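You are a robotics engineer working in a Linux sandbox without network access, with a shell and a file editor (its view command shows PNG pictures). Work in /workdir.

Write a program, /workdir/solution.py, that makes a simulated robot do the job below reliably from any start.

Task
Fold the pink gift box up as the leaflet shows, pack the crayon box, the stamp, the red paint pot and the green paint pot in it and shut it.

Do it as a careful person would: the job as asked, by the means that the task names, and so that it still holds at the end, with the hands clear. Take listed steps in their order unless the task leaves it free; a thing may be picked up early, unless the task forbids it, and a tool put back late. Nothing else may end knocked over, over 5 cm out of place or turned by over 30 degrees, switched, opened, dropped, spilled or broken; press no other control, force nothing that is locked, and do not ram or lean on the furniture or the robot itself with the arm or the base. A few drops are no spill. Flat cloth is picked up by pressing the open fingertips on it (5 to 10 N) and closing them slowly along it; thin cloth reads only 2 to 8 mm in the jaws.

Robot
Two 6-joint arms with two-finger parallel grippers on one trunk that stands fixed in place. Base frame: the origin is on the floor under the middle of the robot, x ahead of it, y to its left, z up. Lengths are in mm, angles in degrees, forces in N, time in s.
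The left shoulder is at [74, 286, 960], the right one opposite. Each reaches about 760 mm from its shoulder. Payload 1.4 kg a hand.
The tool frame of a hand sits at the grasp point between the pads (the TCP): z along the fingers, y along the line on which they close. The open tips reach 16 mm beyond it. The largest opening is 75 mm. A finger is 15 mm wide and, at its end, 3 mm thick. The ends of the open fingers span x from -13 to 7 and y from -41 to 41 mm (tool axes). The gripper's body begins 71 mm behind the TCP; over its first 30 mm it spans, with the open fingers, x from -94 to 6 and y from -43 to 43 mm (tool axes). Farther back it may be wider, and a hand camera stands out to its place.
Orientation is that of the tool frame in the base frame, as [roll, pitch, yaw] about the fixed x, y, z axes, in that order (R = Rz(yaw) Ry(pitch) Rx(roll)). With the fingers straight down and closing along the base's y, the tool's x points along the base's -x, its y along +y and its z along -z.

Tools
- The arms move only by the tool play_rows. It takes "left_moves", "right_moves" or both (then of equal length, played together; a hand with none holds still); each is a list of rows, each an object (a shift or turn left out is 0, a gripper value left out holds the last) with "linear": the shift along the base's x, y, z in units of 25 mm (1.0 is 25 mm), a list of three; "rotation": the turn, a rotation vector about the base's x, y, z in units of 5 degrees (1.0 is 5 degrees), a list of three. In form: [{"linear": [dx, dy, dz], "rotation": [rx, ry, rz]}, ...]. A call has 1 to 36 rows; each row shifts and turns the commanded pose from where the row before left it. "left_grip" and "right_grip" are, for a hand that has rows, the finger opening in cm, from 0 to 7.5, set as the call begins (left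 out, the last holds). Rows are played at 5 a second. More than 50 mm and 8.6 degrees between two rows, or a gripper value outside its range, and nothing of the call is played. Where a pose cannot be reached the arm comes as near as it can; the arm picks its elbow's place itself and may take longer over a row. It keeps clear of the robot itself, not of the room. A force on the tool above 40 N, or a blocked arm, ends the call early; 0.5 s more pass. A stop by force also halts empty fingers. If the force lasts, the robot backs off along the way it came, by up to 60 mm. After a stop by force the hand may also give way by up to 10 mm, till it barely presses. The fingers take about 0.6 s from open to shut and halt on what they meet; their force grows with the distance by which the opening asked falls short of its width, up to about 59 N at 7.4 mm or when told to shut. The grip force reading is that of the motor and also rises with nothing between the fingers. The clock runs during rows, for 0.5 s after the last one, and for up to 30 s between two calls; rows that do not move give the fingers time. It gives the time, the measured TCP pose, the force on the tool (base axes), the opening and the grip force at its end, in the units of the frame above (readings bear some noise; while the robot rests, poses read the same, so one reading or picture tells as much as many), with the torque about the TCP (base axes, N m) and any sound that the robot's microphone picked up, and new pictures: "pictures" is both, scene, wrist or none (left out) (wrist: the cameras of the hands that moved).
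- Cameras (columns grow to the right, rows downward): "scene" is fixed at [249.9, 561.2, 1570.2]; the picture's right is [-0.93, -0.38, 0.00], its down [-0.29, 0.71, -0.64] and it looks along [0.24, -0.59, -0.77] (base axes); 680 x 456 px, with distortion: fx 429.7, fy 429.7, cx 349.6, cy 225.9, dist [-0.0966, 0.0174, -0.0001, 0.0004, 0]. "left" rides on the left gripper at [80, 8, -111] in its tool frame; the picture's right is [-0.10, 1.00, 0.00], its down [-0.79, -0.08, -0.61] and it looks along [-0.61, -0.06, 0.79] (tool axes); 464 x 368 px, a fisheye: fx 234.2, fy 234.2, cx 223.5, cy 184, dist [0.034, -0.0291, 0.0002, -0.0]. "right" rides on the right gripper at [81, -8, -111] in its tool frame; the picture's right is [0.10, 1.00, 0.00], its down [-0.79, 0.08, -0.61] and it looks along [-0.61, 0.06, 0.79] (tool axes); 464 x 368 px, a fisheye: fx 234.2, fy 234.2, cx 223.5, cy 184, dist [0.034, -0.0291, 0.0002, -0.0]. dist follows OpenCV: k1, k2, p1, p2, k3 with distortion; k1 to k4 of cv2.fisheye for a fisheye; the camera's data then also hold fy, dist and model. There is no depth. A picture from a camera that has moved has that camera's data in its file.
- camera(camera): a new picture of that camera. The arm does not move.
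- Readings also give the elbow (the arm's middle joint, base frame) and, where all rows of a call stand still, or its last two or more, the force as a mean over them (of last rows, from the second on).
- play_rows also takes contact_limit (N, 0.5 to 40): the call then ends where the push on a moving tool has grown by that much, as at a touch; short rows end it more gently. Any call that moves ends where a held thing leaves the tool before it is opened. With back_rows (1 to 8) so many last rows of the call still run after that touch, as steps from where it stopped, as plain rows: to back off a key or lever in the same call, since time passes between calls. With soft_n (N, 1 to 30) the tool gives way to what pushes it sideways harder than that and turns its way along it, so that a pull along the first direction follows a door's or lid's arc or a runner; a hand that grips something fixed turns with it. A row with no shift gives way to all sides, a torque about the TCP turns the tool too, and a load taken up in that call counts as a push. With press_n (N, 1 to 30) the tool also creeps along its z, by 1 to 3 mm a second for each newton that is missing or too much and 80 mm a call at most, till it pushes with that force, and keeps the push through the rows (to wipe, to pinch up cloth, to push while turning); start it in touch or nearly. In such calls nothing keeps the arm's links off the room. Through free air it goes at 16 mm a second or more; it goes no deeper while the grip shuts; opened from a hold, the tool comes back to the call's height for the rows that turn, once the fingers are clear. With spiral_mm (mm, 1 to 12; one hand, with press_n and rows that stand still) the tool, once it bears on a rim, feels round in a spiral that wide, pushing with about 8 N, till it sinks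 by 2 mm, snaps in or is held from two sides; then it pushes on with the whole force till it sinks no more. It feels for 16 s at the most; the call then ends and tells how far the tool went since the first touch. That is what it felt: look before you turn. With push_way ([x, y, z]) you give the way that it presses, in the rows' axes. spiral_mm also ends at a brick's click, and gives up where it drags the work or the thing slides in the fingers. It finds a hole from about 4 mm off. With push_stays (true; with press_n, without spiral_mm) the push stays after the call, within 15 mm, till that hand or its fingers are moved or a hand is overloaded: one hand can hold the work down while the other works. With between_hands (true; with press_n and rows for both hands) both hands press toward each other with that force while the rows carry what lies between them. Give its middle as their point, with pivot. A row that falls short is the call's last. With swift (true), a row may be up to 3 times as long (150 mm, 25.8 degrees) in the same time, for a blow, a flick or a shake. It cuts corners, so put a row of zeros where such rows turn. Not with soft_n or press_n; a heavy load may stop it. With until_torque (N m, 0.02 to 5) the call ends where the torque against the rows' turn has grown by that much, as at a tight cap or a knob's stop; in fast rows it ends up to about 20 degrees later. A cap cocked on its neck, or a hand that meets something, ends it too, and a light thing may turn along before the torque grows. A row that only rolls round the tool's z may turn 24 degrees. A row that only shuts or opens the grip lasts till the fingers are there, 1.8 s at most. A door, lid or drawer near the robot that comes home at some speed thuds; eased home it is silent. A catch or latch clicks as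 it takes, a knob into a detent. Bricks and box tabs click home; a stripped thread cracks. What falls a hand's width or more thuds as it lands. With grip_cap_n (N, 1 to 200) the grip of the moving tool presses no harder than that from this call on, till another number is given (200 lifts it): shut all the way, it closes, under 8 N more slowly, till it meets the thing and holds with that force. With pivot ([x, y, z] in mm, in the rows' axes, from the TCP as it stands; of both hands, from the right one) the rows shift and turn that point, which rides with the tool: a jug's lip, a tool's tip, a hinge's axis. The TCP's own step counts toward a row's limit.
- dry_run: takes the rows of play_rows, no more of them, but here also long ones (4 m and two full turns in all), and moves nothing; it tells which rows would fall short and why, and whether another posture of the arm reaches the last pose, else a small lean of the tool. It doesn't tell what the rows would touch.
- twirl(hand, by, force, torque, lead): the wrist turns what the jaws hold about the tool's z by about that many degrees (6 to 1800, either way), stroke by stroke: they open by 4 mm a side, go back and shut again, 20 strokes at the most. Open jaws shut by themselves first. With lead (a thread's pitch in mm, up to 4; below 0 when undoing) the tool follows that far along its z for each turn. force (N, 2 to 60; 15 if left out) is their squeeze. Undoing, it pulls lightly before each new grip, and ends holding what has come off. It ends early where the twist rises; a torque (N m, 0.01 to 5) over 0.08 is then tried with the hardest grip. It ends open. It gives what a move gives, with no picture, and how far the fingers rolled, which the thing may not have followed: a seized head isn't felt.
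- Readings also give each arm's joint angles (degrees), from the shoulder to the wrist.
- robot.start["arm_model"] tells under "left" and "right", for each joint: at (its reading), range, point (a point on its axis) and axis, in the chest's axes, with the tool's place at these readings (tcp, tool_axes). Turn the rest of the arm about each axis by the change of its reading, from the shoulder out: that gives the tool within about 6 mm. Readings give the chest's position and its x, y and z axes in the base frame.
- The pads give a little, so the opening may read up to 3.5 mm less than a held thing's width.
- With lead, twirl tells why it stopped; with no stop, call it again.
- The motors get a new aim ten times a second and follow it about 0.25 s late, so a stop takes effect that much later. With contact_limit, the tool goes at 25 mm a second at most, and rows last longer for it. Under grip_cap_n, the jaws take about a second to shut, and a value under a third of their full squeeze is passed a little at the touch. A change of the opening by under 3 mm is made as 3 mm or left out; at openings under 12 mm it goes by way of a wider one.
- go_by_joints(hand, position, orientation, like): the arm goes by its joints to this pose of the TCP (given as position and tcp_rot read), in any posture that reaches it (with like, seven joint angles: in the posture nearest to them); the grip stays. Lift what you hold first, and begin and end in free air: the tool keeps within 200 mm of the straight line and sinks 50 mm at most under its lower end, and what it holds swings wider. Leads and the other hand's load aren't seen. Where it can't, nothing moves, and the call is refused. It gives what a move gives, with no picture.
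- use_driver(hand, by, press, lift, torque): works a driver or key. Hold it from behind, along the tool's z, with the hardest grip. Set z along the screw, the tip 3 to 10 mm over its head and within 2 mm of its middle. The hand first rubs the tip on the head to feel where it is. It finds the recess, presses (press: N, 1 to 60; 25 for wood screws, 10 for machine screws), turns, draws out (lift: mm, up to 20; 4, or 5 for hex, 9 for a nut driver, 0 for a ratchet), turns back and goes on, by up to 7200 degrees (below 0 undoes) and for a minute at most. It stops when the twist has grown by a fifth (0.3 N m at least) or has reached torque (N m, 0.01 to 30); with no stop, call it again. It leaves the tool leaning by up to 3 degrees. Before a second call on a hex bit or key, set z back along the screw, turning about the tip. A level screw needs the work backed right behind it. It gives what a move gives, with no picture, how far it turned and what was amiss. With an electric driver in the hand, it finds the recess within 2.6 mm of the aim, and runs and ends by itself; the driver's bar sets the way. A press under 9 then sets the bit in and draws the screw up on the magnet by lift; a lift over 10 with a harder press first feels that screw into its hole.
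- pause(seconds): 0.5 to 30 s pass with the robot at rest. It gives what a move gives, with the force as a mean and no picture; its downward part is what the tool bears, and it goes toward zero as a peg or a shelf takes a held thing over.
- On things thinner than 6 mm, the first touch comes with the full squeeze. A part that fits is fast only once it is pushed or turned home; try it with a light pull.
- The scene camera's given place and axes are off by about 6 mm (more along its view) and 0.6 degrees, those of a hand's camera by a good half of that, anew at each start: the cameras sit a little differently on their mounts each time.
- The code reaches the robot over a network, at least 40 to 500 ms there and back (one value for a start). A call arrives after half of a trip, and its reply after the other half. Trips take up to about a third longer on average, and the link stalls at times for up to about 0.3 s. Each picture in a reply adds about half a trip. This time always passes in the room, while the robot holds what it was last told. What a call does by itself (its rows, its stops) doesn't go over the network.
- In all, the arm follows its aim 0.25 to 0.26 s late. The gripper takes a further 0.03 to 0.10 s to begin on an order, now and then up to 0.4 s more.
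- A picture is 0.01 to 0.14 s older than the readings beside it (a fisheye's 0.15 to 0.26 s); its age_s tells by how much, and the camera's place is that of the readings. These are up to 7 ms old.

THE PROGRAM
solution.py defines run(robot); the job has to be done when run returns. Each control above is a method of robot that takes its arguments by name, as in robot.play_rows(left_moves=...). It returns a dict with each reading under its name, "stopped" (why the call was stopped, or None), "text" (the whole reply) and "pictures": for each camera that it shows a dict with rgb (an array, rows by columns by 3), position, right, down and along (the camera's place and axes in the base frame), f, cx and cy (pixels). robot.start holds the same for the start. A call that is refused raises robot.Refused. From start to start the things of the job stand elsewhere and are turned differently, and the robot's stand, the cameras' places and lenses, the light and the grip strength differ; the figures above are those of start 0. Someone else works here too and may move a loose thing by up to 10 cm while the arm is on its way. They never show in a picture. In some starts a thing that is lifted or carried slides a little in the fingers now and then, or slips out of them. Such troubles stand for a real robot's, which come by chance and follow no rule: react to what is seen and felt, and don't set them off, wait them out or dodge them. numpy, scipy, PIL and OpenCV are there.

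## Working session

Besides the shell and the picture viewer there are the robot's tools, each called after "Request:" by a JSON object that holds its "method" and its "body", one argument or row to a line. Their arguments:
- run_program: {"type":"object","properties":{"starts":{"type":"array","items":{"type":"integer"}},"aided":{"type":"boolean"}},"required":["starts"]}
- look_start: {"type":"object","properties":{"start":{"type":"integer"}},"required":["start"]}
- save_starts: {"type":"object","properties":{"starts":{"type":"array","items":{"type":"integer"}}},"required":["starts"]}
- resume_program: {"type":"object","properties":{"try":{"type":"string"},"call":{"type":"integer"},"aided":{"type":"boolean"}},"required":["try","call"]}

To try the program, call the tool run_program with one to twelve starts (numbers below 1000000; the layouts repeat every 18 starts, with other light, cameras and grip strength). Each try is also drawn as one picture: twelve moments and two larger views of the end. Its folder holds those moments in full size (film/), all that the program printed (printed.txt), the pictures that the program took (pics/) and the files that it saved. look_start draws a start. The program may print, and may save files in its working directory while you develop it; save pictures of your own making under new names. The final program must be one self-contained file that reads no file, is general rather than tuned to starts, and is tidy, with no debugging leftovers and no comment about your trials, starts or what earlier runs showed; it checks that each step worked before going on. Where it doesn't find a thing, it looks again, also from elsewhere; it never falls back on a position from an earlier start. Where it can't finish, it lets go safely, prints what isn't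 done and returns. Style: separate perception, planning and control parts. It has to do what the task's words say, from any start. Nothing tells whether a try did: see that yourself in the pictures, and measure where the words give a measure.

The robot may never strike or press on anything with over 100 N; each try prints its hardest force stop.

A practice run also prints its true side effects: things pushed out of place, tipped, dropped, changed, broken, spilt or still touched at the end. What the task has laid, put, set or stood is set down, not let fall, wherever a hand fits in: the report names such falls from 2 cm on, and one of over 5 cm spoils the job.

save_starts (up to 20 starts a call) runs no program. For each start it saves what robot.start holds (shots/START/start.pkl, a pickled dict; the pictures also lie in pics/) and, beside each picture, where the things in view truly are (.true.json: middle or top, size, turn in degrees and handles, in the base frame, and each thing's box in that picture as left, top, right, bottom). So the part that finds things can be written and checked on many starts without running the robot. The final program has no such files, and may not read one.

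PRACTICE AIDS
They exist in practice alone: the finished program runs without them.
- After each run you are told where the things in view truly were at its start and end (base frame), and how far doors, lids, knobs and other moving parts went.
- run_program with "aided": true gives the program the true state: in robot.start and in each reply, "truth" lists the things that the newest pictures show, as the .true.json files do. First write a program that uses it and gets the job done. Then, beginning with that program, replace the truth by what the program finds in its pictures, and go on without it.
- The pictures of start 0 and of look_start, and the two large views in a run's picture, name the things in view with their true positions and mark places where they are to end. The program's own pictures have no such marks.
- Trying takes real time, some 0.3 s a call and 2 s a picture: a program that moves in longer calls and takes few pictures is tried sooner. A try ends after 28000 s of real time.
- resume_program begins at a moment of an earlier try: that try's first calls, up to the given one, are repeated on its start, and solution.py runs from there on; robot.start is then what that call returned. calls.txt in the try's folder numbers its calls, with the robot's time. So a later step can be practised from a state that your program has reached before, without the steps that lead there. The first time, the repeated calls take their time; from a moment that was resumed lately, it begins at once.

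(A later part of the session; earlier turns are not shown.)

```bash
cd /workdir; ls; ls src dev; wc -l src/*.py dev/*.py; cat src/0_head.py
```

```text
dev
pics
runs
shots
solution.py
src
start0
dev:
__pycache__
cal11.pkl
calib.py
cam.py
colfit.py
core.py
est11.pkl
fit.py
h.py
kin.py
lib.py
m.sh
mock.py
mock2.py
mont.py
plan_057.py
sheet.py
steps.py
tsee.py

src:
0_head.py
1_see.py
2_plan.py
3_act.py
4_job.py
   254 src/0_head.py
   313 src/1_see.py
   253 src/2_plan.py
   105 src/3_act.py
   101 src/4_job.py
    48 dev/calib.py
    31 dev/cam.py
    35 dev/colfit.py
   192 dev/core.py
    43 dev/fit.py
   104 dev/h.py
    46 dev/kin.py
   160 dev/lib.py
    44 dev/mock.py
    10 dev/mock2.py
    11 dev/mont.py
   256 dev/plan_057.py
     8 dev/sheet.py
   118 dev/steps.py
    39 dev/tsee.py
  2171 total
"""Folds the pink gift box, packs the four goods into it and shuts it.

Lengths are in mm, angles in degrees, forces in N. A pose is (position, rotation matrix).
The box frame has its origin on the table under the middle of the box's floor, Y toward the
roll-over front wall and Z up. A panel's angle is 0 when flat and 90 when in its final place.
"""
from collections import namedtuple

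import cv2
import numpy as np
from scipy.optimize import least_squares

TABLE = 740.0
CARD = 2.6
UP = np.array([0.0, 0.0, 1.0])
HANDS = ('left', 'right')


class Trouble(Exception):
    """A step of the job could not be done."""


# ======================================================================================
# Geometry: rotations, the arms and the blank
# ======================================================================================

def vec(*values):
    return np.array(values, float)


def unit(v):
    return v / (np.linalg.norm(v, axis=-1, keepdims=True) + 1e-12)


def cos_sin(angle):
    return vec(np.cos(np.radians(angle)), np.sin(np.radians(angle)))


def wrap(angle, period=360):
    return (angle + period / 2) % period - period / 2


def turn(rotation_vector):
    return cv2.Rodrigues(np.radians(np.array(rotation_vector, float)))[0]


def turn_of(rotation):
    """The rotation vector of a rotation matrix."""
    skew = (rotation - rotation.T)[[2, 0, 1], [1, 2, 0]] / 2
    sine, cosine = np.linalg.norm(skew), (np.trace(rotation) - 1) / 2
    if cosine < -0.99:
        return np.degrees(cv2.Rodrigues(rotation)[0].ravel())
    return unit(skew) * np.degrees(np.arctan2(sine, cosine))


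def rot_x(angle):
    return turn([angle, 0, 0])


def rot_y(angle):
    return turn([0, angle, 0])


def rot_z(angle):
    return turn([0, 0, angle])


JOINT_LOW = vec(-148, -88, 2, -88, 2, -118)
JOINT_HIGH = vec(173, 118, 175, 88, 178, 118)
JOINT_STIFFNESS = vec(80, 80, 80, 10, 10, 10)       # N m / rad
WRIST_TO_TCP = vec(44, 0, 166.3)


def mirror(hand):
    return 1 if hand == 'left' else -1


def shoulder(hand):
    return vec(60, 300 * mirror(hand), 960)


def arm_chain(q, hand):
    """A point on each joint's axis, the axes, and the tool's pose."""
    side = mirror(hand)
    frame = rot_z(-side * q[0])
    points = [shoulder(hand), shoulder(hand) + frame @ vec(20, 0, 0)]
    axes = [-side * UP] + [frame[:, 1]] * 3
    for angle, link in zip(q[1:4], (vec(0, 0, 264), vec(-60, 0, 245), vec(0, 0, 74))):
        frame = frame @ rot_y(angle)
        points.append(points[-1] + frame @ link)
    axes.append(-side * frame[:, 0])
    frame = frame @ rot_x(-side * (q[4] - 90)) @ rot_z(-side * q[5])
    axes.append(-side * frame[:, 2])
    points.append(points[-1])
    return np.array(points), np.array(axes), (points[-1] + frame @ WRIST_TO_TCP, frame)


def forward(q, hand):
    return arm_chain(q, hand)[2]


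def inverse(pose, hand):
    """Joint angles, elbow up. A pose beyond reach gives those of the stretched arm."""
    side = mirror(hand)
    wrist = pose[0] - pose[1] @ WRIST_TO_TCP - shoulder(hand)
    heading = np.degrees(np.arctan2(wrist[1], wrist[0]))
    frame, wrist = rot_z(-heading) @ pose[1], rot_z(-heading) @ wrist
    swing = -np.degrees(np.arcsin(np.clip(frame[1, 2], -1, 1)))
    pitch = np.degrees(np.arctan2(frame[0, 2], frame[2, 2])) % 360
    rest = (rot_y(pitch) @ rot_x(swing)).T @ frame
    roll = np.degrees(np.arctan2(rest[1, 0], rest[0, 0]))
    x, _, z = wrist - rot_y(pitch) @ vec(0, 0, 74) - vec(20, 0, 0)
    upper, lower = 264, np.hypot(245, 60)
    bend = np.arccos(np.clip((x * x + z * z - upper ** 2 - lower ** 2) / (2 * upper * lower), -1, 1))
    lift = np.degrees(np.arctan2(x, z) - np.arctan2(lower * np.sin(bend), upper + lower * np.cos(bend)))
    elbow = np.degrees(bend) + 13.76
    return vec(-side * heading, lift, elbow, pitch - lift - elbow, 90 - side * swing, -side * roll)


# Balls (x, y, z, radius) that enclose the hand, and the corners of the trunk's platform.
HAND_BALLS = np.array([[80, 0, -111, 22], [-75, 25, -86, 22], [-75, -25, -86, 22], [-10, 40, -75, 22],
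                       [-10, -40, -75, 22], [-44, 0, -130, 35], [-44, 0, -170, 45], [0, 0, 0, 12]])
PLATFORM = vec(-65, -430, 780), vec(160, 430, 852)


def joint_margin(pose, hand):
    """Degrees left to the nearest joint limit or a stretched elbow, or mm left to the trunk."""
    q, balls = inverse(pose, hand), pose[0] + HAND_BALLS[:, :3] @ pose[1].T
    clearance = np.linalg.norm(balls - np.clip(balls, *PLATFORM), axis=1) - HAND_BALLS[:, 3]
    return min((q - JOINT_LOW).min(), (JOINT_HIGH - q).min(), q[2] - 24, clearance.min())


def lever_arms(q, hand, point):
    """How the point moves (m) for each radian of each joint."""
    points, axes, _ = arm_chain(q, hand)
    return np.cross(axes, point - points) / 1000


def gravity_torques(q, hand):
    points, axes, (_, frame) = arm_chain(q, hand)
    centres = [(points[1] + points[2]) / 2, (points[2] + points[3]) / 2, (points[3] + points[4]) / 2,
               points[4] + frame @ vec(0, 0, 15), points[4] + frame @ vec(12, 0, 75)]
    torques = np.zeros(6)
    for link, (mass, centre) in enumerate(zip((1.5, 1.0, 0.45, 0.4, 0.7), centres), 2):
        torques[:link] -= 9.81e-3 * mass * np.cross(axes, centre - points)[:link, 2]
    return torques


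# Hinges: parent, a point on the crease and the direction away from the parent, all in the flat blank.
# Names ending in - and + lie toward -X and +X.
HINGES = {
    'front': (None, (0, 76.5), (0, 1)),
    'top': ('front', (0, 121.3), (0, 1)),
    'inner': ('top', (0, 128.4), (0, 1)),
    'back': (None, (0, -76.6), (0, -1)),
    'lid': ('back', (0, -121.6), (0, -1)),
    'flap': ('lid', (0, -264.7), (0, -1)),
    'side-': (None, (-86.5, 0), (-1, 0)),
    'side+': (None, (86.5, 0), (1, 0)),
    'front ear-': ('side-', (-109, 73.3), (0, 1)),
    'front ear+': ('side+', (109, 73.3), (0, 1)),
    'back ear-': ('side-', (-109, -73.3), (0, -1)),
    'back ear+': ('side+', (109, -73.3), (0, -1)),
    'wing-': ('lid', (-82, -205), (-1, 0)),
    'wing+': ('lid', (82, -205), (1, 0)),
}
PANELS = list(HINGES)


def blank_pieces():
    """Convex pieces of the blank: panel, corners, and for each edge c (cut), f (fold) or - (unused)."""
    def across(wide, y0, narrow, y1):
        return [(wide, y0), (narrow, y1), (-narrow, y1), (-wide, y0)]

    pieces = [(None, across(86.5, -76.6, 86.5, 76.5), 'ffff'),
              ('front', across(88, 76.5, 88, 121.3), 'cfc-'),
              ('top', across(86, 121.3, 84, 128.4), '----'),
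              ('inner', across(83.7, 128.4, 81.5, 170.2), 'cccf'),
              ('back', across(87, -76.6, 87, -121.6), 'cfc-'),
              ('lid', across(82, -121.6, 82, -264.7), 'fff-'),
              ('flap', across(77, -264.7, 65, -300.5), 'ccc-')]
    halves = [('inner', [(30, 170.2), (32, 173.2), (63, 173.2), (65, 170.2)], '-c--'),
              ('side', [(86.5, -73.3), (131.8, -73.3), (131.8, 73.3), (86.5, 73.3)], 'fcf-'),
              ('front ear', [(89.5, 73.3), (129.5, 73.3), (129.5, 112), (119.5, 130.4), (89.5, 130.4)], '-cccc'),
              ('back ear', [(89.5, -73.3), (129.5, -73.3), (129.5, -106.5), (119.5, -125.3), (89.5, -125.3)],
               '-cccc'),
              ('wing', [(82, -128), (95, -132.5), (104, -141.5), (118.8, -167), (118.8, -243), (82, -256)],
               'ccccc-')]
    for name, corners, kinds in halves:
        for sign, mark in ((-1, '-'), (1, '+')):
            pieces.append((name if name in HINGES else name + mark, [(sign * x, y) for x, y in corners], kinds))
    return pieces


def panel_frames(angles):
    """For the floor and then each panel, the rotation and shift from the flat blank into the box frame."""
    frames = {None: (np.eye(3), UP * CARD / 2)}
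    for (name, (parent, point, out)), angle in zip(HINGES.items(), angles):
        point, fold = vec(*point, 0), turn(angle * vec(out[1], -out[0], 0))
        rotation, shift = frames[parent]
        frames[name] = (rotation @ fold, shift + rotation @ (point - fold @ point))
    return np.array([f[0] for f in frames.values()]), np.array([f[1] for f in frames.values()])


def panel_point(name, flat, angles):
    """Where a point of the flat blank lies in the box frame, given some panels' angles by name."""
    rotations, shifts = panel_frames([angles.get(panel, 0) for panel in PANELS])
    index = PANELS.index(name) + 1
    return rotations[index] @ vec(*flat) + shifts[index]


class Blank:
    """Points along the blank's edges, and the pieces that can hide them."""

    def __init__(self):
        index = {name: i for i, name in enumerate([None] + PANELS)}
        pieces = blank_pieces()
        self.piece_frame = np.array([index[piece[0]] for piece in pieces])
        self.borders = np.zeros((len(pieces), 6, 3))
        samples = []
        for i, (name, corners, kinds) in enumerate(pieces):
            corners = np.array(corners, float)
            for k, (a, b) in enumerate(zip(corners, np.roll(corners, -1, 0))):
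                length, along = np.linalg.norm(b - a), unit(b - a)
                out = vec(along[1], -along[0])
                out *= np.sign(out @ (a - corners.mean(0)))
                self.borders[i, k] = [*out, out @ a]
                if kinds[k] != '-' and length > 10:
                    for s in np.linspace(4, length - 4, max(1, int(length / 6))):
                        samples.append([index[name], *(a + s * along), *out, kinds[k] == 'c', 0])
        samples += [[0, sign * x, 69, 0, 1, 1, 1] for sign in (-1, 1) for x in range(33, 64, 5)]
        samples = np.array(samples)
        self.frame = samples[:, 0].astype(int)
        self.point = np.pad(samples[:, 1:3], ((0, 0), (0, 1)))
        self.out = np.pad(samples[:, 3:5], ((0, 0), (0, 1)))
        self.cut, self.slot = samples[:, 5] > 0, samples[:, 6] > 0
        carried = np.zeros((len(index), len(PANELS)), bool)
        for j, name in enumerate(PANELS):
            carried[j + 1] = carried[index[HINGES[name][0]]]
            carried[j + 1, j] = True
        self.rides_on = carried[self.frame]

    def first_hit(self, rotations, shifts, eye, targets):
        """Where the ray from the eye to each target first meets the card, as a share of its length."""
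        rotations, shifts = rotations[self.piece_frame], shifts[self.piece_frame]
        start = np.einsum('pij,pi->pj', rotations, eye - shifts)
        ray = (targets - eye) @ rotations
        share = -start[:, None, 2] / (ray[..., 2] + 1e-9)
        hit = start[:, None, :2] + share[..., None] * ray[..., :2]
        outside = hit @ self.borders[..., :2].transpose(0, 2, 1) - self.borders[:, None, :, 2]
        return np.where((outside.max(-1) <= 0.3) & (share > 0), share, np.inf).min(0)


BLANK = Blank()
```

```bash
cd /workdir; cat src/2_plan.py
```

```text
# ======================================================================================
# Planning: the hands' paths, in the box frame
# ======================================================================================

TIP = vec(0, 0, 16)

# A spot of the tool is at a point, with the tool in an attitude, and the tool exerts a force through a bearing spot.
Station = namedtuple('Station', 'point attitude spot force bearing', defaults=(TIP, None, None))
# One move through stations, with the jaws' opening, the longest step, the grip's cap and rows of rest at its end.
Stroke = namedtuple('Stroke', 'stations gap pace cap rest', defaults=(None, 45, 200, 0))

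FLAP_DEPTHS = {'side': 45.3, 'wing': 36.8, 'flap': 35.8, 'top': 48.9}


def attitude(camera, toward=(0, 1), lean=0):
    """Fingers down, with the camera on one side of them and the hand leaning toward a side."""
    x = vec(camera[0], camera[1], 0)
    return turn(lean * np.cross(UP, vec(toward[0], toward[1], 0))) @ np.column_stack([x, np.cross(-UP, x), -UP])


def pad(tool, side, gap):
    """The tip of the pad of the finger that is on this side."""
    return vec(0, np.sign(tool[:2, 1] @ side[:2]) * gap / 2, 16)


def placed(station, box):
    """The pose of the tool at a station, in the base frame."""
    rotation = rot_z(box[2]) @ station.attitude
    return vec(box[0], box[1], TABLE) + rot_z(box[2]) @ station.point - rotation @ station.spot, rotation


def least_margin(strokes, hand, box):
    return min(joint_margin(placed(station, box), hand) for stroke in strokes for station in stroke.stations)


def crease_of(name):
    """A point on the crease of a panel whose parent lies flat, the way out from it, and the panel's depth."""
    _, point, out = HINGES[name]
    return vec(*point, CARD / 2), vec(*out, 0), FLAP_DEPTHS[name.strip('-+')]


PINCH_LEAN, PINCH_GRIP = 25, 18


def pinch_round(name, angle, end, side, force):
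    """One finger pins the card while the other draws the panel's edge up and over by a lean of the hand.

    Once the panel stands high enough the jaws overfold it to end. Gives the strokes and whether they do that.
    """
    origin, out, depth = crease_of(name)
    back = min(46, 70 - depth * cos_sin(angle)[0])
    heel, press = origin - out * back + UP * CARD / 2, -UP * force

    def rise(lean):
        return np.degrees(np.arcsin(min(0.95, cos_sin(angle)[1] + back / depth * cos_sin(lean)[1])))

    def span(lean, above):
        return depth * cos_sin(above)[0] + back * cos_sin(lean)[0]

    def pinned(lean, gap, force=None, share=0.0, shift=0):
        tool = attitude(side * np.cross(out, UP), -out, lean)
        spot = pad(tool, -out, gap)
        return Station(heel + shift, tool, spot, force, spot * [1, 1 - 2 * share, 1])

    last, upright = rise(PINCH_LEAN) > 56, angle >= 60
    gap = span(PINCH_LEAN, rise(PINCH_LEAN)) - (2 if last else 7)
    if upright:
        gap = span(PINCH_LEAN, angle - PINCH_LEAN)
    elif last:
        gap = max(gap, span(PINCH_LEAN, 56) - 2)

    def held(lean):
        return gap if upright else max(gap, span(lean, rise(lean)))

    strokes = [Stroke([pinned(-2.5, 75, shift=UP * z) for z in (22 + depth * cos_sin(angle)[1], 8)], 75),
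               Stroke([pinned(-2.5, 75, press * k, 0.4) for k in (0, 0.05, 0.2, 0.5, 1)], pace=20),
               Stroke([pinned(-2.5, held(0), press, 0.2)], gap, 30, PINCH_GRIP),
               Stroke([pinned(lean, held(lean), press) for lean in np.linspace(0, PINCH_LEAN, 10)[1:]],
                      None, 49, PINCH_GRIP)]
    if last:
        shut = (CARD / 2 * (1 + cos_sin(end)[0]) + back * cos_sin(end)[1]) / cos_sin(end - PINCH_LEAN)[1]
        strokes += [Stroke([pinned(PINCH_LEAN, g, press - 2 * out)], g, 8, PINCH_GRIP)
                    for g in np.linspace(gap, shut, int(np.ceil((gap - shut) / 11)) + 1)[1:]]
    wide = 62 if last else 75
    return strokes + [Stroke([pinned(20, wide, press * 0.6)], wide, 49),
                      Stroke([pinned(15, wide, -3 * UP), pinned(15, wide, shift=12 * UP),
                              pinned(0, wide, shift=75 * UP)], pace=40)], last


def wall_grip(name, angle, side, height):
    """The station at which the jaws are on the two faces of a raised side wall, this far from its crease."""
    origin, out, _ = crease_of(name)
    angle = np.clip(angle, 84, 96)
    return Station(origin + height * (cos_sin(angle) @ [out, UP]), attitude((0, side), out, 90 - angle))


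def slide_path(grip, box, goals):
    """Stations in the base frame that take the gripped box through these places."""
    stations = []
    for goal in goals:
        for place in np.linspace(box, goal, int(abs((goal - box) / [40, 40, 8]).max()) + 2)[1:]:
            stations.append(Station(vec(*place[:2], 0) + rot_z(place[2]) @ grip.point, rot_z(place[2]) @ grip.attitude))
        box = goal
    return stations


def hold_down(place, tool, force):
    """The shut jaws press on the box's floor: the strokes that begin the hold, and those that end it."""
    point = vec(*place, CARD)
    above = [Station(point + UP * z, tool) for z in (95, 12)]
    pressing = [Station(point, tool, force=-UP * force * k) for k in (0, 0.1, 0.25, 0.5, 0.75, 1)]
    return [Stroke(above, 0), Stroke(pressing, pace=25)], [Stroke(pressing[::-2] + above[::-1], pace=35)]


def brace(force):
    """One finger pins the floor and the other sets a side upright, as a stop for the front wall.

    Gives the strokes that begin the hold, and those that end it.
    """
    tool, heel, shut = attitude((0, -1), (-0.17, -0.985), 25), vec(28, -45, CARD), 59

    def pinning(gap, z=0, share=None):
        return Station(heel + UP * z, tool, pad(tool, vec(-1, 0), gap) + [6, 0, 0],
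                       None if share is None else -UP * force * share)

    above = [pinning(75, z) for z in (100, 12)]
    pressing = [pinning(75, 0, share) for share in (0, 0.1, 0.25, 0.5, 0.75, 1)]
    return ([Stroke(above, 75), Stroke(pressing, pace=25), Stroke([pinning(shut, 0, 1)], shut, 8, 14)],
            [Stroke(pressing[-1:], 75), Stroke(pressing[::-2] + above[::-1], pace=35)])


def ear_fold(name, side_angle, ear_angle, shut):
    """One finger swings an ear in. Then the jaws pinch it toward its side wall, down to the gap shut."""
    across, along = (1 if name[-1] == '+' else -1), (1 if 'front' in name else -1)
    tool, wide = attitude((0, along), (0, along), 25), 52

    def behind(angle, clear, push, gap=0):
        angles = {'side' + name[-1]: side_angle, name: angle}
        flat = vec(across * 116, along * np.interp(angle, [20, 90], [122, 112]), -clear)
        point = panel_point(name, flat, angles)
        inward = panel_point(name, flat + UP, angles) - point
        return Station(vec(*point[:2], 13), tool, pad(tool, vec(-across, 0), gap + 3) - [4, 0, 0],
                       push * inward * [1, 1, 0])

    def astride(gap, y):
        return Station(vec(across * (87 + 25 * cos_sin(side_angle)[0]), along * y, 13), tool,
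                       pad(tool, vec(across, 0), gap), vec(0, -along, 0))

    def raised(station, z):
        return station._replace(point=station.point + UP * z)

    first, last = behind(ear_angle, 28, 0), behind(75, 16, 0, wide)
    return [Stroke([raised(first, 70), raised(first, 30), first], 0),
            Stroke([behind(angle, 8, 2) for angle in np.linspace(min(ear_angle, 60), 60, 4)], pace=15),
            Stroke([behind(70, 8, 2, wide)], wide, 12),
            Stroke([behind(90, 8, 2, wide), astride(wide, 66)], pace=15),
            Stroke([astride(35, 60)], 35, 8, 20), Stroke([astride(shut, 56)], shut, 8, 20, 2),
            Stroke([astride(35, 60)], 35), Stroke([astride(wide, 70), last, raised(last, 85)], wide, 25)]


def strip_edge(angles):
    """Y and Z of the free edge of the strip that becomes the front wall."""
    return panel_point('inner', (0, 170.2, 0), angles)[1:]


def strip_lift(angles):
    """A pad pushes on the strip's edge and lifts it by friction, till it springs back no lower than a fingertip."""
    tool, edge = attitude((1, 0), (0, 1), 10), strip_edge(angles)
    spot = pad(tool, vec(0, 1), 44) - [3, 0, 0]
    bite = min(edge[1], 10)
    start = vec(0, edge[0] + 12, edge[1] - bite)
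    ground = -UP * (3 if bite < 10 else 0)
    first, lifting = np.degrees(np.arctan2(edge[1], edge[0] - 76.5)), []
    for angle in np.linspace(first + 2, 72, 14):
        out, up = np.interp(angle, [5, 30], [93, 89]) * cos_sin(angle)
        push = np.interp(angle, [15, 50], [8, 4.5])
        lifting.append(Station(vec(0, 76.5 + out, up - bite), tool, spot, vec(0, -push, 1)))
    clear = lifting[-1]._replace(force=None)
    return [Stroke([Station(start + UP * z, tool, spot) for z in (70, 15)], 44),
            Stroke([Station(start, tool, spot, ground)], pace=20, rest=1),
            Stroke([Station(start - [0, 12, 0], tool, spot, ground / 2 - [0, push, 0]) for push in (2, 5, 8)],
                   pace=15, rest=1),
            Stroke(lifting, pace=15),
            Stroke([clear, clear._replace(point=vec(0, 135, 85)), clear._replace(point=vec(0, 170, 115))], 60, 25)]


def on_strip(point, lean, gap, force=None):
    """The tip of the finger nearer to the box's middle is at a point (Y, Z) and exerts a force (Y, Z)."""
    tool = attitude((1, 0), (0, 1), lean)
    return Station(vec(0, *point), tool, pad(tool, vec(0, -1), gap + 3) - [3, 0, 0],
                   None if force is None else vec(0, *force))


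def inner_crease(angles):
    """The jaws take the lifted strip by its faces and bend the inner wall over, pulling the wall's top straight."""
    def gripping(front, top, slope, depth=8, force=None):
        posed = {'front': front, 'top': top, 'inner': slope - front - top}
        return Station(panel_point('inner', (30, 128.4 + depth, 0), posed), attitude((1, 0), (0, 1), 90 - slope),
                       TIP - [3, 0, 0], force)

    first = vec(angles['front'], angles['top'], angles['front'] + angles['top'] + angles['inner'])
    bent, eased = vec(8, 18, 80), vec(45, 10, 80)
    above = gripping(*first, 70)
    return [Stroke([above._replace(point=above.point + 30 * UP), above], 32), Stroke([gripping(*first)], pace=25),
            Stroke([], 0, cap=50),
            Stroke([gripping(*(first + k * (bent - first)), force=k * vec(0, 5, -6)) for k in np.linspace(0.1, 1, 10)],
                   pace=30, cap=50, rest=3),
            Stroke([gripping(*eased)], pace=30, cap=50), Stroke([], 32), Stroke([gripping(*eased, 85)], pace=30)]


ROLL_GAP = 38


def wall_raise(angles):
    """One finger pushes the strip up against its stop and lays it over the ears; the other trails outside."""
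    start = np.maximum(strip_edge(angles) + [14, -20], 24)
    first = np.degrees(np.arctan2(start[1], start[0] - 76.5))
    rising = [on_strip([76.5, CARD / 2] + np.interp(angle, [first, first + 20], [84, 79]) * cos_sin(angle), 28,
                       ROLL_GAP, 3.5 * cos_sin(angle + 90)) for angle in np.linspace(min(first + 5, 80), 88, 6)]
    bending = [on_strip(panel_point('inner', (0, 156, -2.5), {'front': 90, 'top': 0.75 * bend, 'inner': bend / 4})[1:],
                        28 - bend / 6, ROLL_GAP, min(5 + bend / 10, 9.5) * cos_sin(180 + bend) - [1, 0])
               for bend in range(0, 91, 15)]
    return [Stroke([on_strip(start + [25, 50], 28, ROLL_GAP), on_strip(start, 28, ROLL_GAP)], ROLL_GAP, 40),
            Stroke(rising, pace=20), Stroke(bending, pace=15, rest=1)]


def wall_press(force):
    return [Stroke([on_strip((42, 40), 9, ROLL_GAP, (-2, -force))], pace=12, rest=1)]


def wall_squeeze(force):
    """The jaws, on both sides of the wall by now, shut: the inner wall swings home."""
    return [Stroke([on_strip((55, 30), 4, 23, (-1, -0.8 * force))], 23, 12, 50),
            Stroke([on_strip((67, 22), 0, 9, (0, -0.6 * force))], 0, 12, 50, 2)]


def wall_seat():
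    return [Stroke([on_strip((60, 22), 0, 22)], 22), Stroke([on_strip((60, 9), 0, 22)], pace=20),
            Stroke([on_strip((67, 9), 0, 9)], 0, 12, 50, 2)]


def wall_release():
    return [Stroke([], 30), Stroke([on_strip((56.5, z), 0, 30) for z in (14, 110)], pace=30)]


def viewpoints(target, hand, box, height=120):
    """Reachable stations from which the hand's camera sees a point, the best reachable first."""
    stations = [Station(vec(*(target - 45 * cos_sin(heading)), height), attitude(cos_sin(heading)))
                for heading in range(0, 360, 45)]
    margins = [joint_margin(placed(station, box), hand) for station in stations]
    return [stations[i] for i in np.argsort(margins)[::-1] if margins[i] > 9]
```

```bash
cd /workdir; cat src/3_act.py src/4_job.py; cat dev/h.py; cat solution.py
```

```text
# ======================================================================================
# Control: playing strokes on soft arms
# ======================================================================================

BASE_FRAME = np.zeros(3)
LONGEST_PULL = 0.085    # m by which a command may lie beyond the tool before the arm counts as blocked


class Halted(Trouble):
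    """A move ended early."""


class Arms:
    """Moves the hands to true poses, allowing for the arms' estimated errors and for their give."""

    def __init__(self, robot, estimate):
        self.robot, self.estimate, self.readings = robot, estimate, robot.start
        self.command = {hand: self.read_pose(hand) for hand in HANDS}
        self.clicks = 0

    def read_pose(self, hand):
        roll, pitch, yaw = self.readings[hand + '_tcp_rot']
        return vec(*self.readings[hand + '_position']), rot_z(yaw) @ rot_y(pitch) @ rot_x(roll)

    def joints(self, hand):
        return inverse(self.read_pose(hand), hand)

    def gap(self, hand):
        return self.readings[hand + '_finger_gap']

    def station(self, hand, box):
        """Where the hand is, in the frame of this box."""
        position, rotation = self.estimate.tool_pose(self.joints(hand), hand)
        back = rot_z(-box[2])
        return Station(back @ (position + rotation @ TIP - [box[0], box[1], TABLE]), back @ rotation)

    def picture(self, camera):
        return View(self.robot.camera(camera=camera)['pictures'][camera])

    def aim(self, hand, station, box):
        """The pose to command so that the hand truly is at the station and exerts its force."""
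        position, rotation = wanted = placed(station, box)
        for _ in range(3):
            reached = self.estimate.tool_pose(inverse((position, rotation), hand), hand)
            position, rotation = position + wanted[0] - reached[0], wanted[1] @ reached[1].T @ rotation
        q = inverse((position, rotation), hand)
        if station.force is not None:
            bearing = station.spot if station.bearing is None else station.bearing
            give = lever_arms(q, hand, position + rotation @ bearing) @ rot_z(box[2]) @ station.force / JOINT_STIFFNESS
            pull = np.linalg.norm(give @ lever_arms(q, hand, position))
            q = q + np.degrees(give) * min(1, LONGEST_PULL / (pull + 1e-9))
        return forward(np.clip(q, JOINT_LOW, JOINT_HIGH), hand)

    def _rows(self, hand, poses, pace):
        """Rows from the commanded pose through these poses. Wide turns follow the joints, without sinking."""
        rows, last = [], self.command[hand]
        for pose in poses:
            between = []
            if np.linalg.norm(turn_of(pose[1] @ last[1].T)) > 25:
                floor = min(last[0][2], pose[0][2])
                joints = np.linspace(inverse(last, hand), inverse(pose, hand), 5)[1:-1]
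                between = [(np.maximum(p, [-np.inf, -np.inf, floor]), r) for p, r in (forward(q, hand) for q in joints)]
            for step in between + [pose]:
                shift, rotation = step[0] - last[0], turn_of(step[1] @ last[1].T)
                count = int(max(np.linalg.norm(shift) / pace, np.linalg.norm(rotation) / 8.4)) + 1
                rows += [{'linear': (shift / count / 25).tolist(), 'rotation': (rotation / count / 5).tolist()}] * count
                last = step
        return rows

    def play(self, hand, strokes, box=None):
        """Plays strokes that are given in the frame of the box as it is estimated, or of another one."""
        box = self.estimate.box if box is None else box
        for stroke in strokes:
            poses = [self.aim(hand, station, box) for station in stroke.stations] or [self.command[hand]]
            rows = self._rows(hand, poses, stroke.pace) + [{'linear': [0, 0, 0]}] * stroke.rest
            grip = {} if stroke.gap is None else {hand + '_grip': float(np.clip(stroke.gap, 0, 75)) / 10}
            for first in range(0, len(rows), 36):
                try:
                    self.readings = self.robot.play_rows(**{hand + '_moves': rows[first:first + 36]}, **grip,
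                                                         grip_cap_n=stroke.cap)
                    stopped = self.readings['stopped'] or 'out of reach' in self.readings['text'] and 'out of reach'
                except self.robot.Refused as refusal:
                    stopped = refusal
                self.clicks += 'click' in self.readings['text']
                if stopped:
                    self.command[hand] = self.read_pose(hand)
                    raise Halted(f'the {hand} hand was halted ({stopped})')
            self.command[hand] = poses[-1]

    def withdraw(self, hand, gap):
        """Opens the jaws and lifts the hand straight up from where it is."""
        here = self.station(hand, BASE_FRAME)
        above = here._replace(point=vec(*here.point[:2], max(here.point[2] + 30, 90)))
        self.play(hand, [Stroke([here._replace(point=here.point + 2 * UP)], gap), Stroke([above], pace=25)], BASE_FRAME)

    def attempt(self, hand, strokes, box=None, gap=None):
        """Plays the strokes and tells whether they ran through. If not, the hand is withdrawn with that gap."""
        try:
            self.play(hand, strokes, box)
        except Halted:
            self.withdraw(hand, gap)
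            return False
        return True


# ======================================================================================
# The job: each step is played, looked at and repeated where it fell short
# ======================================================================================

class Job:
    def __init__(self, robot):
        self.estimate = Estimate()
        self.arms = Arms(robot, self.estimate)
        self.press = 28

    def angles(self):
        return {name: self.estimate.angle(name) for name in PANELS}

    def glance(self, hand):
        return self.estimate.absorb(self.arms.picture(hand), hand, self.arms.joints(hand), self.arms.gap(hand))

    def view_from(self, hand, station):
        self.arms.attempt(hand, [Stroke([station], 75, rest=1)])
        return self.glance(hand)

    def look(self, hand, target=(0, 0)):
        """Updates the estimate from where the hand is and, if that does not show enough, from elsewhere."""
        if self.glance(hand) and not self.estimate.unsure:
            return
        for attempt, station in enumerate(viewpoints(vec(*target), hand, self.estimate.box)[:4]):
            if self.view_from(hand, station):
                if not self.estimate.unsure or attempt > 0:
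                    self.estimate.unsure.clear()
                    return
            else:
                self.estimate.box_moved(35)
        raise Trouble('the box was not found')

    def learn_arm(self, hand, target):
        """Views of the box in several postures tell the arm's errors."""
        box = self.estimate.box
        to_shoulder = rot_z(-box[2]) @ (shoulder(hand) - placed(Station(vec(*target, 0), np.eye(3)), box)[0])
        heading = np.degrees(np.arctan2(to_shoulder[1], to_shoulder[0]))
        for roll, lean, height in ((80, 0, 130), (0, -20, 100), (-80, 20, 90), (0, 0, 80)):
            camera = cos_sin(heading + roll)
            station = Station(vec(*(target - 30 * camera), height), attitude(camera, cos_sin(heading + 90), lean))
            if joint_margin(placed(station, box), hand) > 9:
                self.view_from(hand, station)

    def find_box(self):
        scene = self.arms.picture('scene')
        score, box = search_box(scene, vec(430, 210, 0), np.zeros(len(PANELS)), 200, 48)
        self.estimate.box_moved(0, box)
        self.glance('left')
        self.learn_arm('left', vec(-30, -40))

    def crease(self, name, wanted, end):
        """Folds a panel over, in rounds, till it springs back to no less than the wanted angle."""
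        overfolds = 0
        for _ in range(9):
            angle, box = self.estimate.angle(name), self.estimate.box
            if angle >= wanted - 4 * overfolds:
                return
            strokes, last = max((pinch_round(name, angle, end, side, self.press) for side in (-1, 1)),
                                key=lambda plan: least_margin(plan[0][:1], 'left', box))
            if self.arms.attempt('left', strokes, gap=75):
                overfolds += last
            else:
                self.press = max(self.press - 1.5, 23)
            self.estimate.box_moved(3)
            self.estimate.panel_moved(name, wanted if last else angle + 14, angle - 8, 105)
            self.look('left', HINGES[name][1])
        raise Trouble(f'the {name} does not stay up')

    def slide_box(self, name, goals):
        """Takes the box by a raised side and slides it through these places."""
        box, angle = self.estimate.box, self.estimate.angle(name)
        side = max((-1, 1), key=lambda s: least_margin([Stroke(slide_path(wall_grip(name, angle, s, 17), box, goals))],
                                                       'left', BASE_FRAME))
        grip, above = wall_grip(name, angle, side, 17), wall_grip(name, angle, side, 90)
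        self.arms.play('left', [Stroke([above], 36), Stroke([grip], pace=25), Stroke([], 0, cap=20)])
        self.arms.play('left', [Stroke(slide_path(grip, box, goals), pace=49, cap=20, rest=1)], BASE_FRAME)
        self.estimate.box_moved(8, goals[-1])
        self.arms.play('left', [Stroke([], 36), Stroke([above], pace=40)])
        self.estimate.panel_moved(name, angle)
        self.look('left')

    def hold(self, hand, place, tool):
        """Presses the box down. Gives the strokes that let go of it."""
        begin, end = hold_down(place, tool, 30)
        self.arms.play(hand, begin)
        return end

    def tuck_ear(self, hand, name):
        side = 'side' + name[-1]
        for end in (125, 135, 145):
            self.arms.play(hand, ear_sweep(name, self.estimate.angle(side), self.estimate.angle(name), end))
            self.estimate.box_moved(2)
            self.estimate.panel_moved(side, self.estimate.angle(side))
            self.estimate.panel_moved(name, 72, -4, 110)
            self.glance(hand)
            if self.estimate.angle(name) > 55:
                return
        raise Trouble(f'the {name} does not stay in')
"""practice harness: loads src/*.py, spies on the robot, keeps checkpoints"""
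import glob,pickle,time,sys,os,threading
for _f in sorted(glob.glob('/workdir/src/[0-9]_*.py')):exec(compile(open(_f).read(),_f,'exec'))
np.set_printoptions(precision=1,suppress=True,linewidth=170)
TN={'front':'front wall','top':'wall top','inner':'inner wall','back':'back wall','lid':'lid','flap':'lid flap'}
for _m,_w in(('-','right'),('+','left')):TN.update({'side'+_m:_w+' side','front ear'+_m:_w+' front ear','back ear'+_m:_w+' back ear','wing'+_m:_w+' lid wing'})
SH={n:''.join(w[0] for w in n.strip('+-').split())+n[-1] if n[-1] in'+-' else n for n in PANELS}
def watchdog(spy,total,idle=200):
    t0=time.time()
    def w():
        for _ in range(100000):
            time.sleep(2)
            if time.time()-t0>total or time.time()-spy.beat>idle:
                print('WATCHDOG',flush=True);import faulthandler;faulthandler.dump_traceback(sys.stderr)
                import _thread;_thread.interrupt_main();time.sleep(20);os._exit(3)
    threading.Thread(target=w,daemon=True).start()
def key(r):return np.r_[r['t']*.3,r['left_position'],r['right_position'],r['left_finger_gap']*.3,r['right_finger_gap']*.3]
class Spy:
    def __init__(s,robot,total=1500):
        s.r=robot;s.start=robot.start;s.Refused=robot.Refused;s.last=robot.start;s.truth={};s.fresh={};s.job=None;s.beat=time.time();s.n=0;s.blob=None;s.snaps=0
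        s.note(robot.start);watchdog(s,total);s.f=open('ck.pkl','wb');s.mock=type(robot).__name__=='Mock'
    def note(s,r):
        s.beat=time.time()
        if 'left_position' in r:s.last=r
        if r.get('truth'):s.fresh={x['name']:x for x in r['truth']};s.truth.update(s.fresh)
    def keep(s):
        j=s.job
        if j is None:return
        blob=pickle.dumps(({k:v for k,v in j.__dict__.items() if k not in('arms','estimate')},j.estimate.__dict__,s.truth))
        pickle.dump((key(s.last),{k:v for k,v in j.arms.__dict__.items() if k not in('robot','estimate','readings')},None if blob==s.blob else blob,{k:v for k,v in s.last.items() if k not in('pictures','truth','arm_model')}),s.f);s.blob=blob;s.f.flush()
    def __getattr__(s,name):
        def call(**k):
            s.keep();r=getattr(s.r,name)(**k);s.note(r);s.n+=1
            for l in r['text'].split('\n'):
                if ':' not in l[:26] and 'joints allow' not in l and l.strip() and name!='camera' or any(w in l for w in('sound','click','reach','short','heard')):print('   >>',s.n,l[:170])
            if name=='camera' and not s.mock:
                p=dict(r['pictures'][k['camera']]);p['rgb']=cv2.imencode('.png',p['rgb'])[1]
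                pickle.dump(dict(cam=k['camera'],pic=p,last={k:v for k,v in s.last.items() if k!='pictures'},truth=s.truth,est=s.job.estimate.__dict__),open('snap%03d.pkl'%s.snaps,'wb'))
            s.snaps+=name=='camera'
            return r
        return call
    def restore(s,run):
        best=None
        for e in records(run):
            d=abs(e[0]-key(s.start)).max()
            if best is None or d<=best[0]+1e-6:best=(d,e)
        j=s.job;a,b,t=pickle.loads(best[1][2]);j.__dict__.update(a);j.estimate.__dict__.update(b);j.arms.__dict__.update(best[1][1]);s.truth={**t,**s.truth};print('restored %.1f'%best[0])
def records(run):
    f=open(glob.glob('/workdir/runs/%03d_*/ck.pkl'%run)[0],'rb');blob=None
    for _ in range(5000):
        try:e=pickle.load(f)
        except EOFError:return
        blob=e[2] or blob;yield e[0],e[1],blob,e[3]
_aim=Arms.aim
def _aim2(s,hand,station,box):
    m=joint_margin(placed(station,box),hand)
    if m<2:print('   MARGIN',hand,round(m,1),station.point,inverse(placed(station,box),hand))
    return _aim(s,hand,station,box)
Arms.aim=_aim2
def true_box(T):b=T['pink gift box'];return vec(*b['centre'][:2],b['yaw']-180)
class DevJob(Job):
    def __init__(s,robot,run=None,total=1500):
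        spy=Spy(robot,total);super().__init__(spy);spy.job=s;DevJob.spy=spy
        if run is not None and robot.start['t']>0:spy.restore(run)
    def glance(s,hand):
        E=s.estimate;un=list(E.unsure)
        if s.spy.mock:E.unsure.clear();return True
        ok=super().glance(hand);T=s.spy.truth;txt=''
        if T:
            e=E.box-true_box(T);e[2]=wrap(e[2]);F=s.spy.fresh;txt=str(e)
            for n in PANELS:
                a=F.get('pink gift box '+TN[n],{}).get('now')
                if a is not None and(n in un or abs(a-E.angle(n))>4):txt+=' %s %.0f/%.0f'%(SH[n],E.angle(n),a)
        else:txt=str(E.box)+' '.join(' %s %.0f'%(SH[n],E.angle(n)) for n in un)
        print(' see%d'%(s.spy.snaps-1),'t%.0f'%s.spy.last['t'],hand[0],'ok' if ok else 'NO','%d/%d'%E.quality[:2],txt,'?%s'%list(E.unsure) if E.unsure else '');return ok
    def true(s,tag='',cam='scene',adopt=False):
        s.arms.picture(cam);F=s.spy.fresh;T=s.spy.truth
        A={n:F['pink gift box '+TN[n]]['now'] for n in PANELS if 'pink gift box '+TN[n] in F}
        print(' TRUE%d'%(s.spy.snaps-1),tag,true_box(T),'z',T['pink gift box']['centre'][2],' '.join('%s=%.0f'%(SH[n],a) for n,a in A.items() if abs(a)>1.5))
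        if adopt:
            for n,a in A.items():s.estimate.panel_moved(n,a,spread=1);s.estimate.unsure.pop(n,None)
    def sync(s,h):
        L=s.spy.last;s.arms.readings=s.spy.go_by_joints(hand=h,position=list(L[h+'_position']),orientation=list(L[h+'_tcp_rot']),like=list(L[h+'_joint angles']))
        r=L[h+'_tcp_rot'];s.arms.command[h]=(vec(*L[h+'_position']),rot_z(r[2])@rot_y(r[1])@rot_x(r[0]))
    def st(s,tag,h):
        x=s.arms.station(h,s.estimate.box);L=s.spy.last
        print('  ',tag,h[0],'tip',x.point,'lean',-np.degrees(np.arcsin(x.attitude[:2,2])),'F',rot_z(-s.estimate.box[2])@L[h+'_ft_force'],'gap',L[h+'_finger_gap'],'gf',L[h+'_gripper_force'],'t%.0f'%L['t'])
    def trace(s,h,strokes,cam=None,skip=0):
        for i,k in enumerate(strokes):
            s.arms.play(h,[k])
            if i>=skip:
                s.st('s%d'%i,h)
                if cam:s.true('',cam)
def split(strokes,n=1):
    out=[]
    for k in strokes:
        S=k.stations
        out+=[k._replace(stations=S[i:i+n]) for i in range(0,len(S),n)] or [k]
    return out
def main(robot,plan,run=None,total=1500):
    j=DevJob(robot,run,total)
    try:plan(j)
    except Trouble as e:print('TROUBLE',e)
    j.spy.keep();print('calls',j.spy.n,'t',j.spy.last['t'])
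import sys
sys.path.insert(0,'/workdir/dev')
from h import *
def plan(j):
    j.sync('right');j.true('','right',True)
    if j.spy.mock:
        for n,a in(('front',30),('top',8),('inner',2)):j.estimate.panel_moved(n,a)
    j.arms.play('left',hold_down((0,-30),attitude((1,0),(0,-1),25),30)[1])
    B=brace(30);j.arms.play('left',B[0]);j.st('brace','left');j.true('','right',True)
    S=wall_raise(j.angles());j.arms.play('right',S[:1]);j.trace('right',S[1:2]+split(S[2:],4),'right')
    for f in(11.5,14,16.5,19,21):
        j.trace('right',wall_press(f),'right')
        if j.arms.station('right',j.estimate.box).point[2]<32:break
    j.trace('right',wall_squeeze(f),'right');j.trace('right',wall_seat(),'right');j.trace('right',wall_release(),'right',1)
def run(robot):main(robot,plan,51)
```

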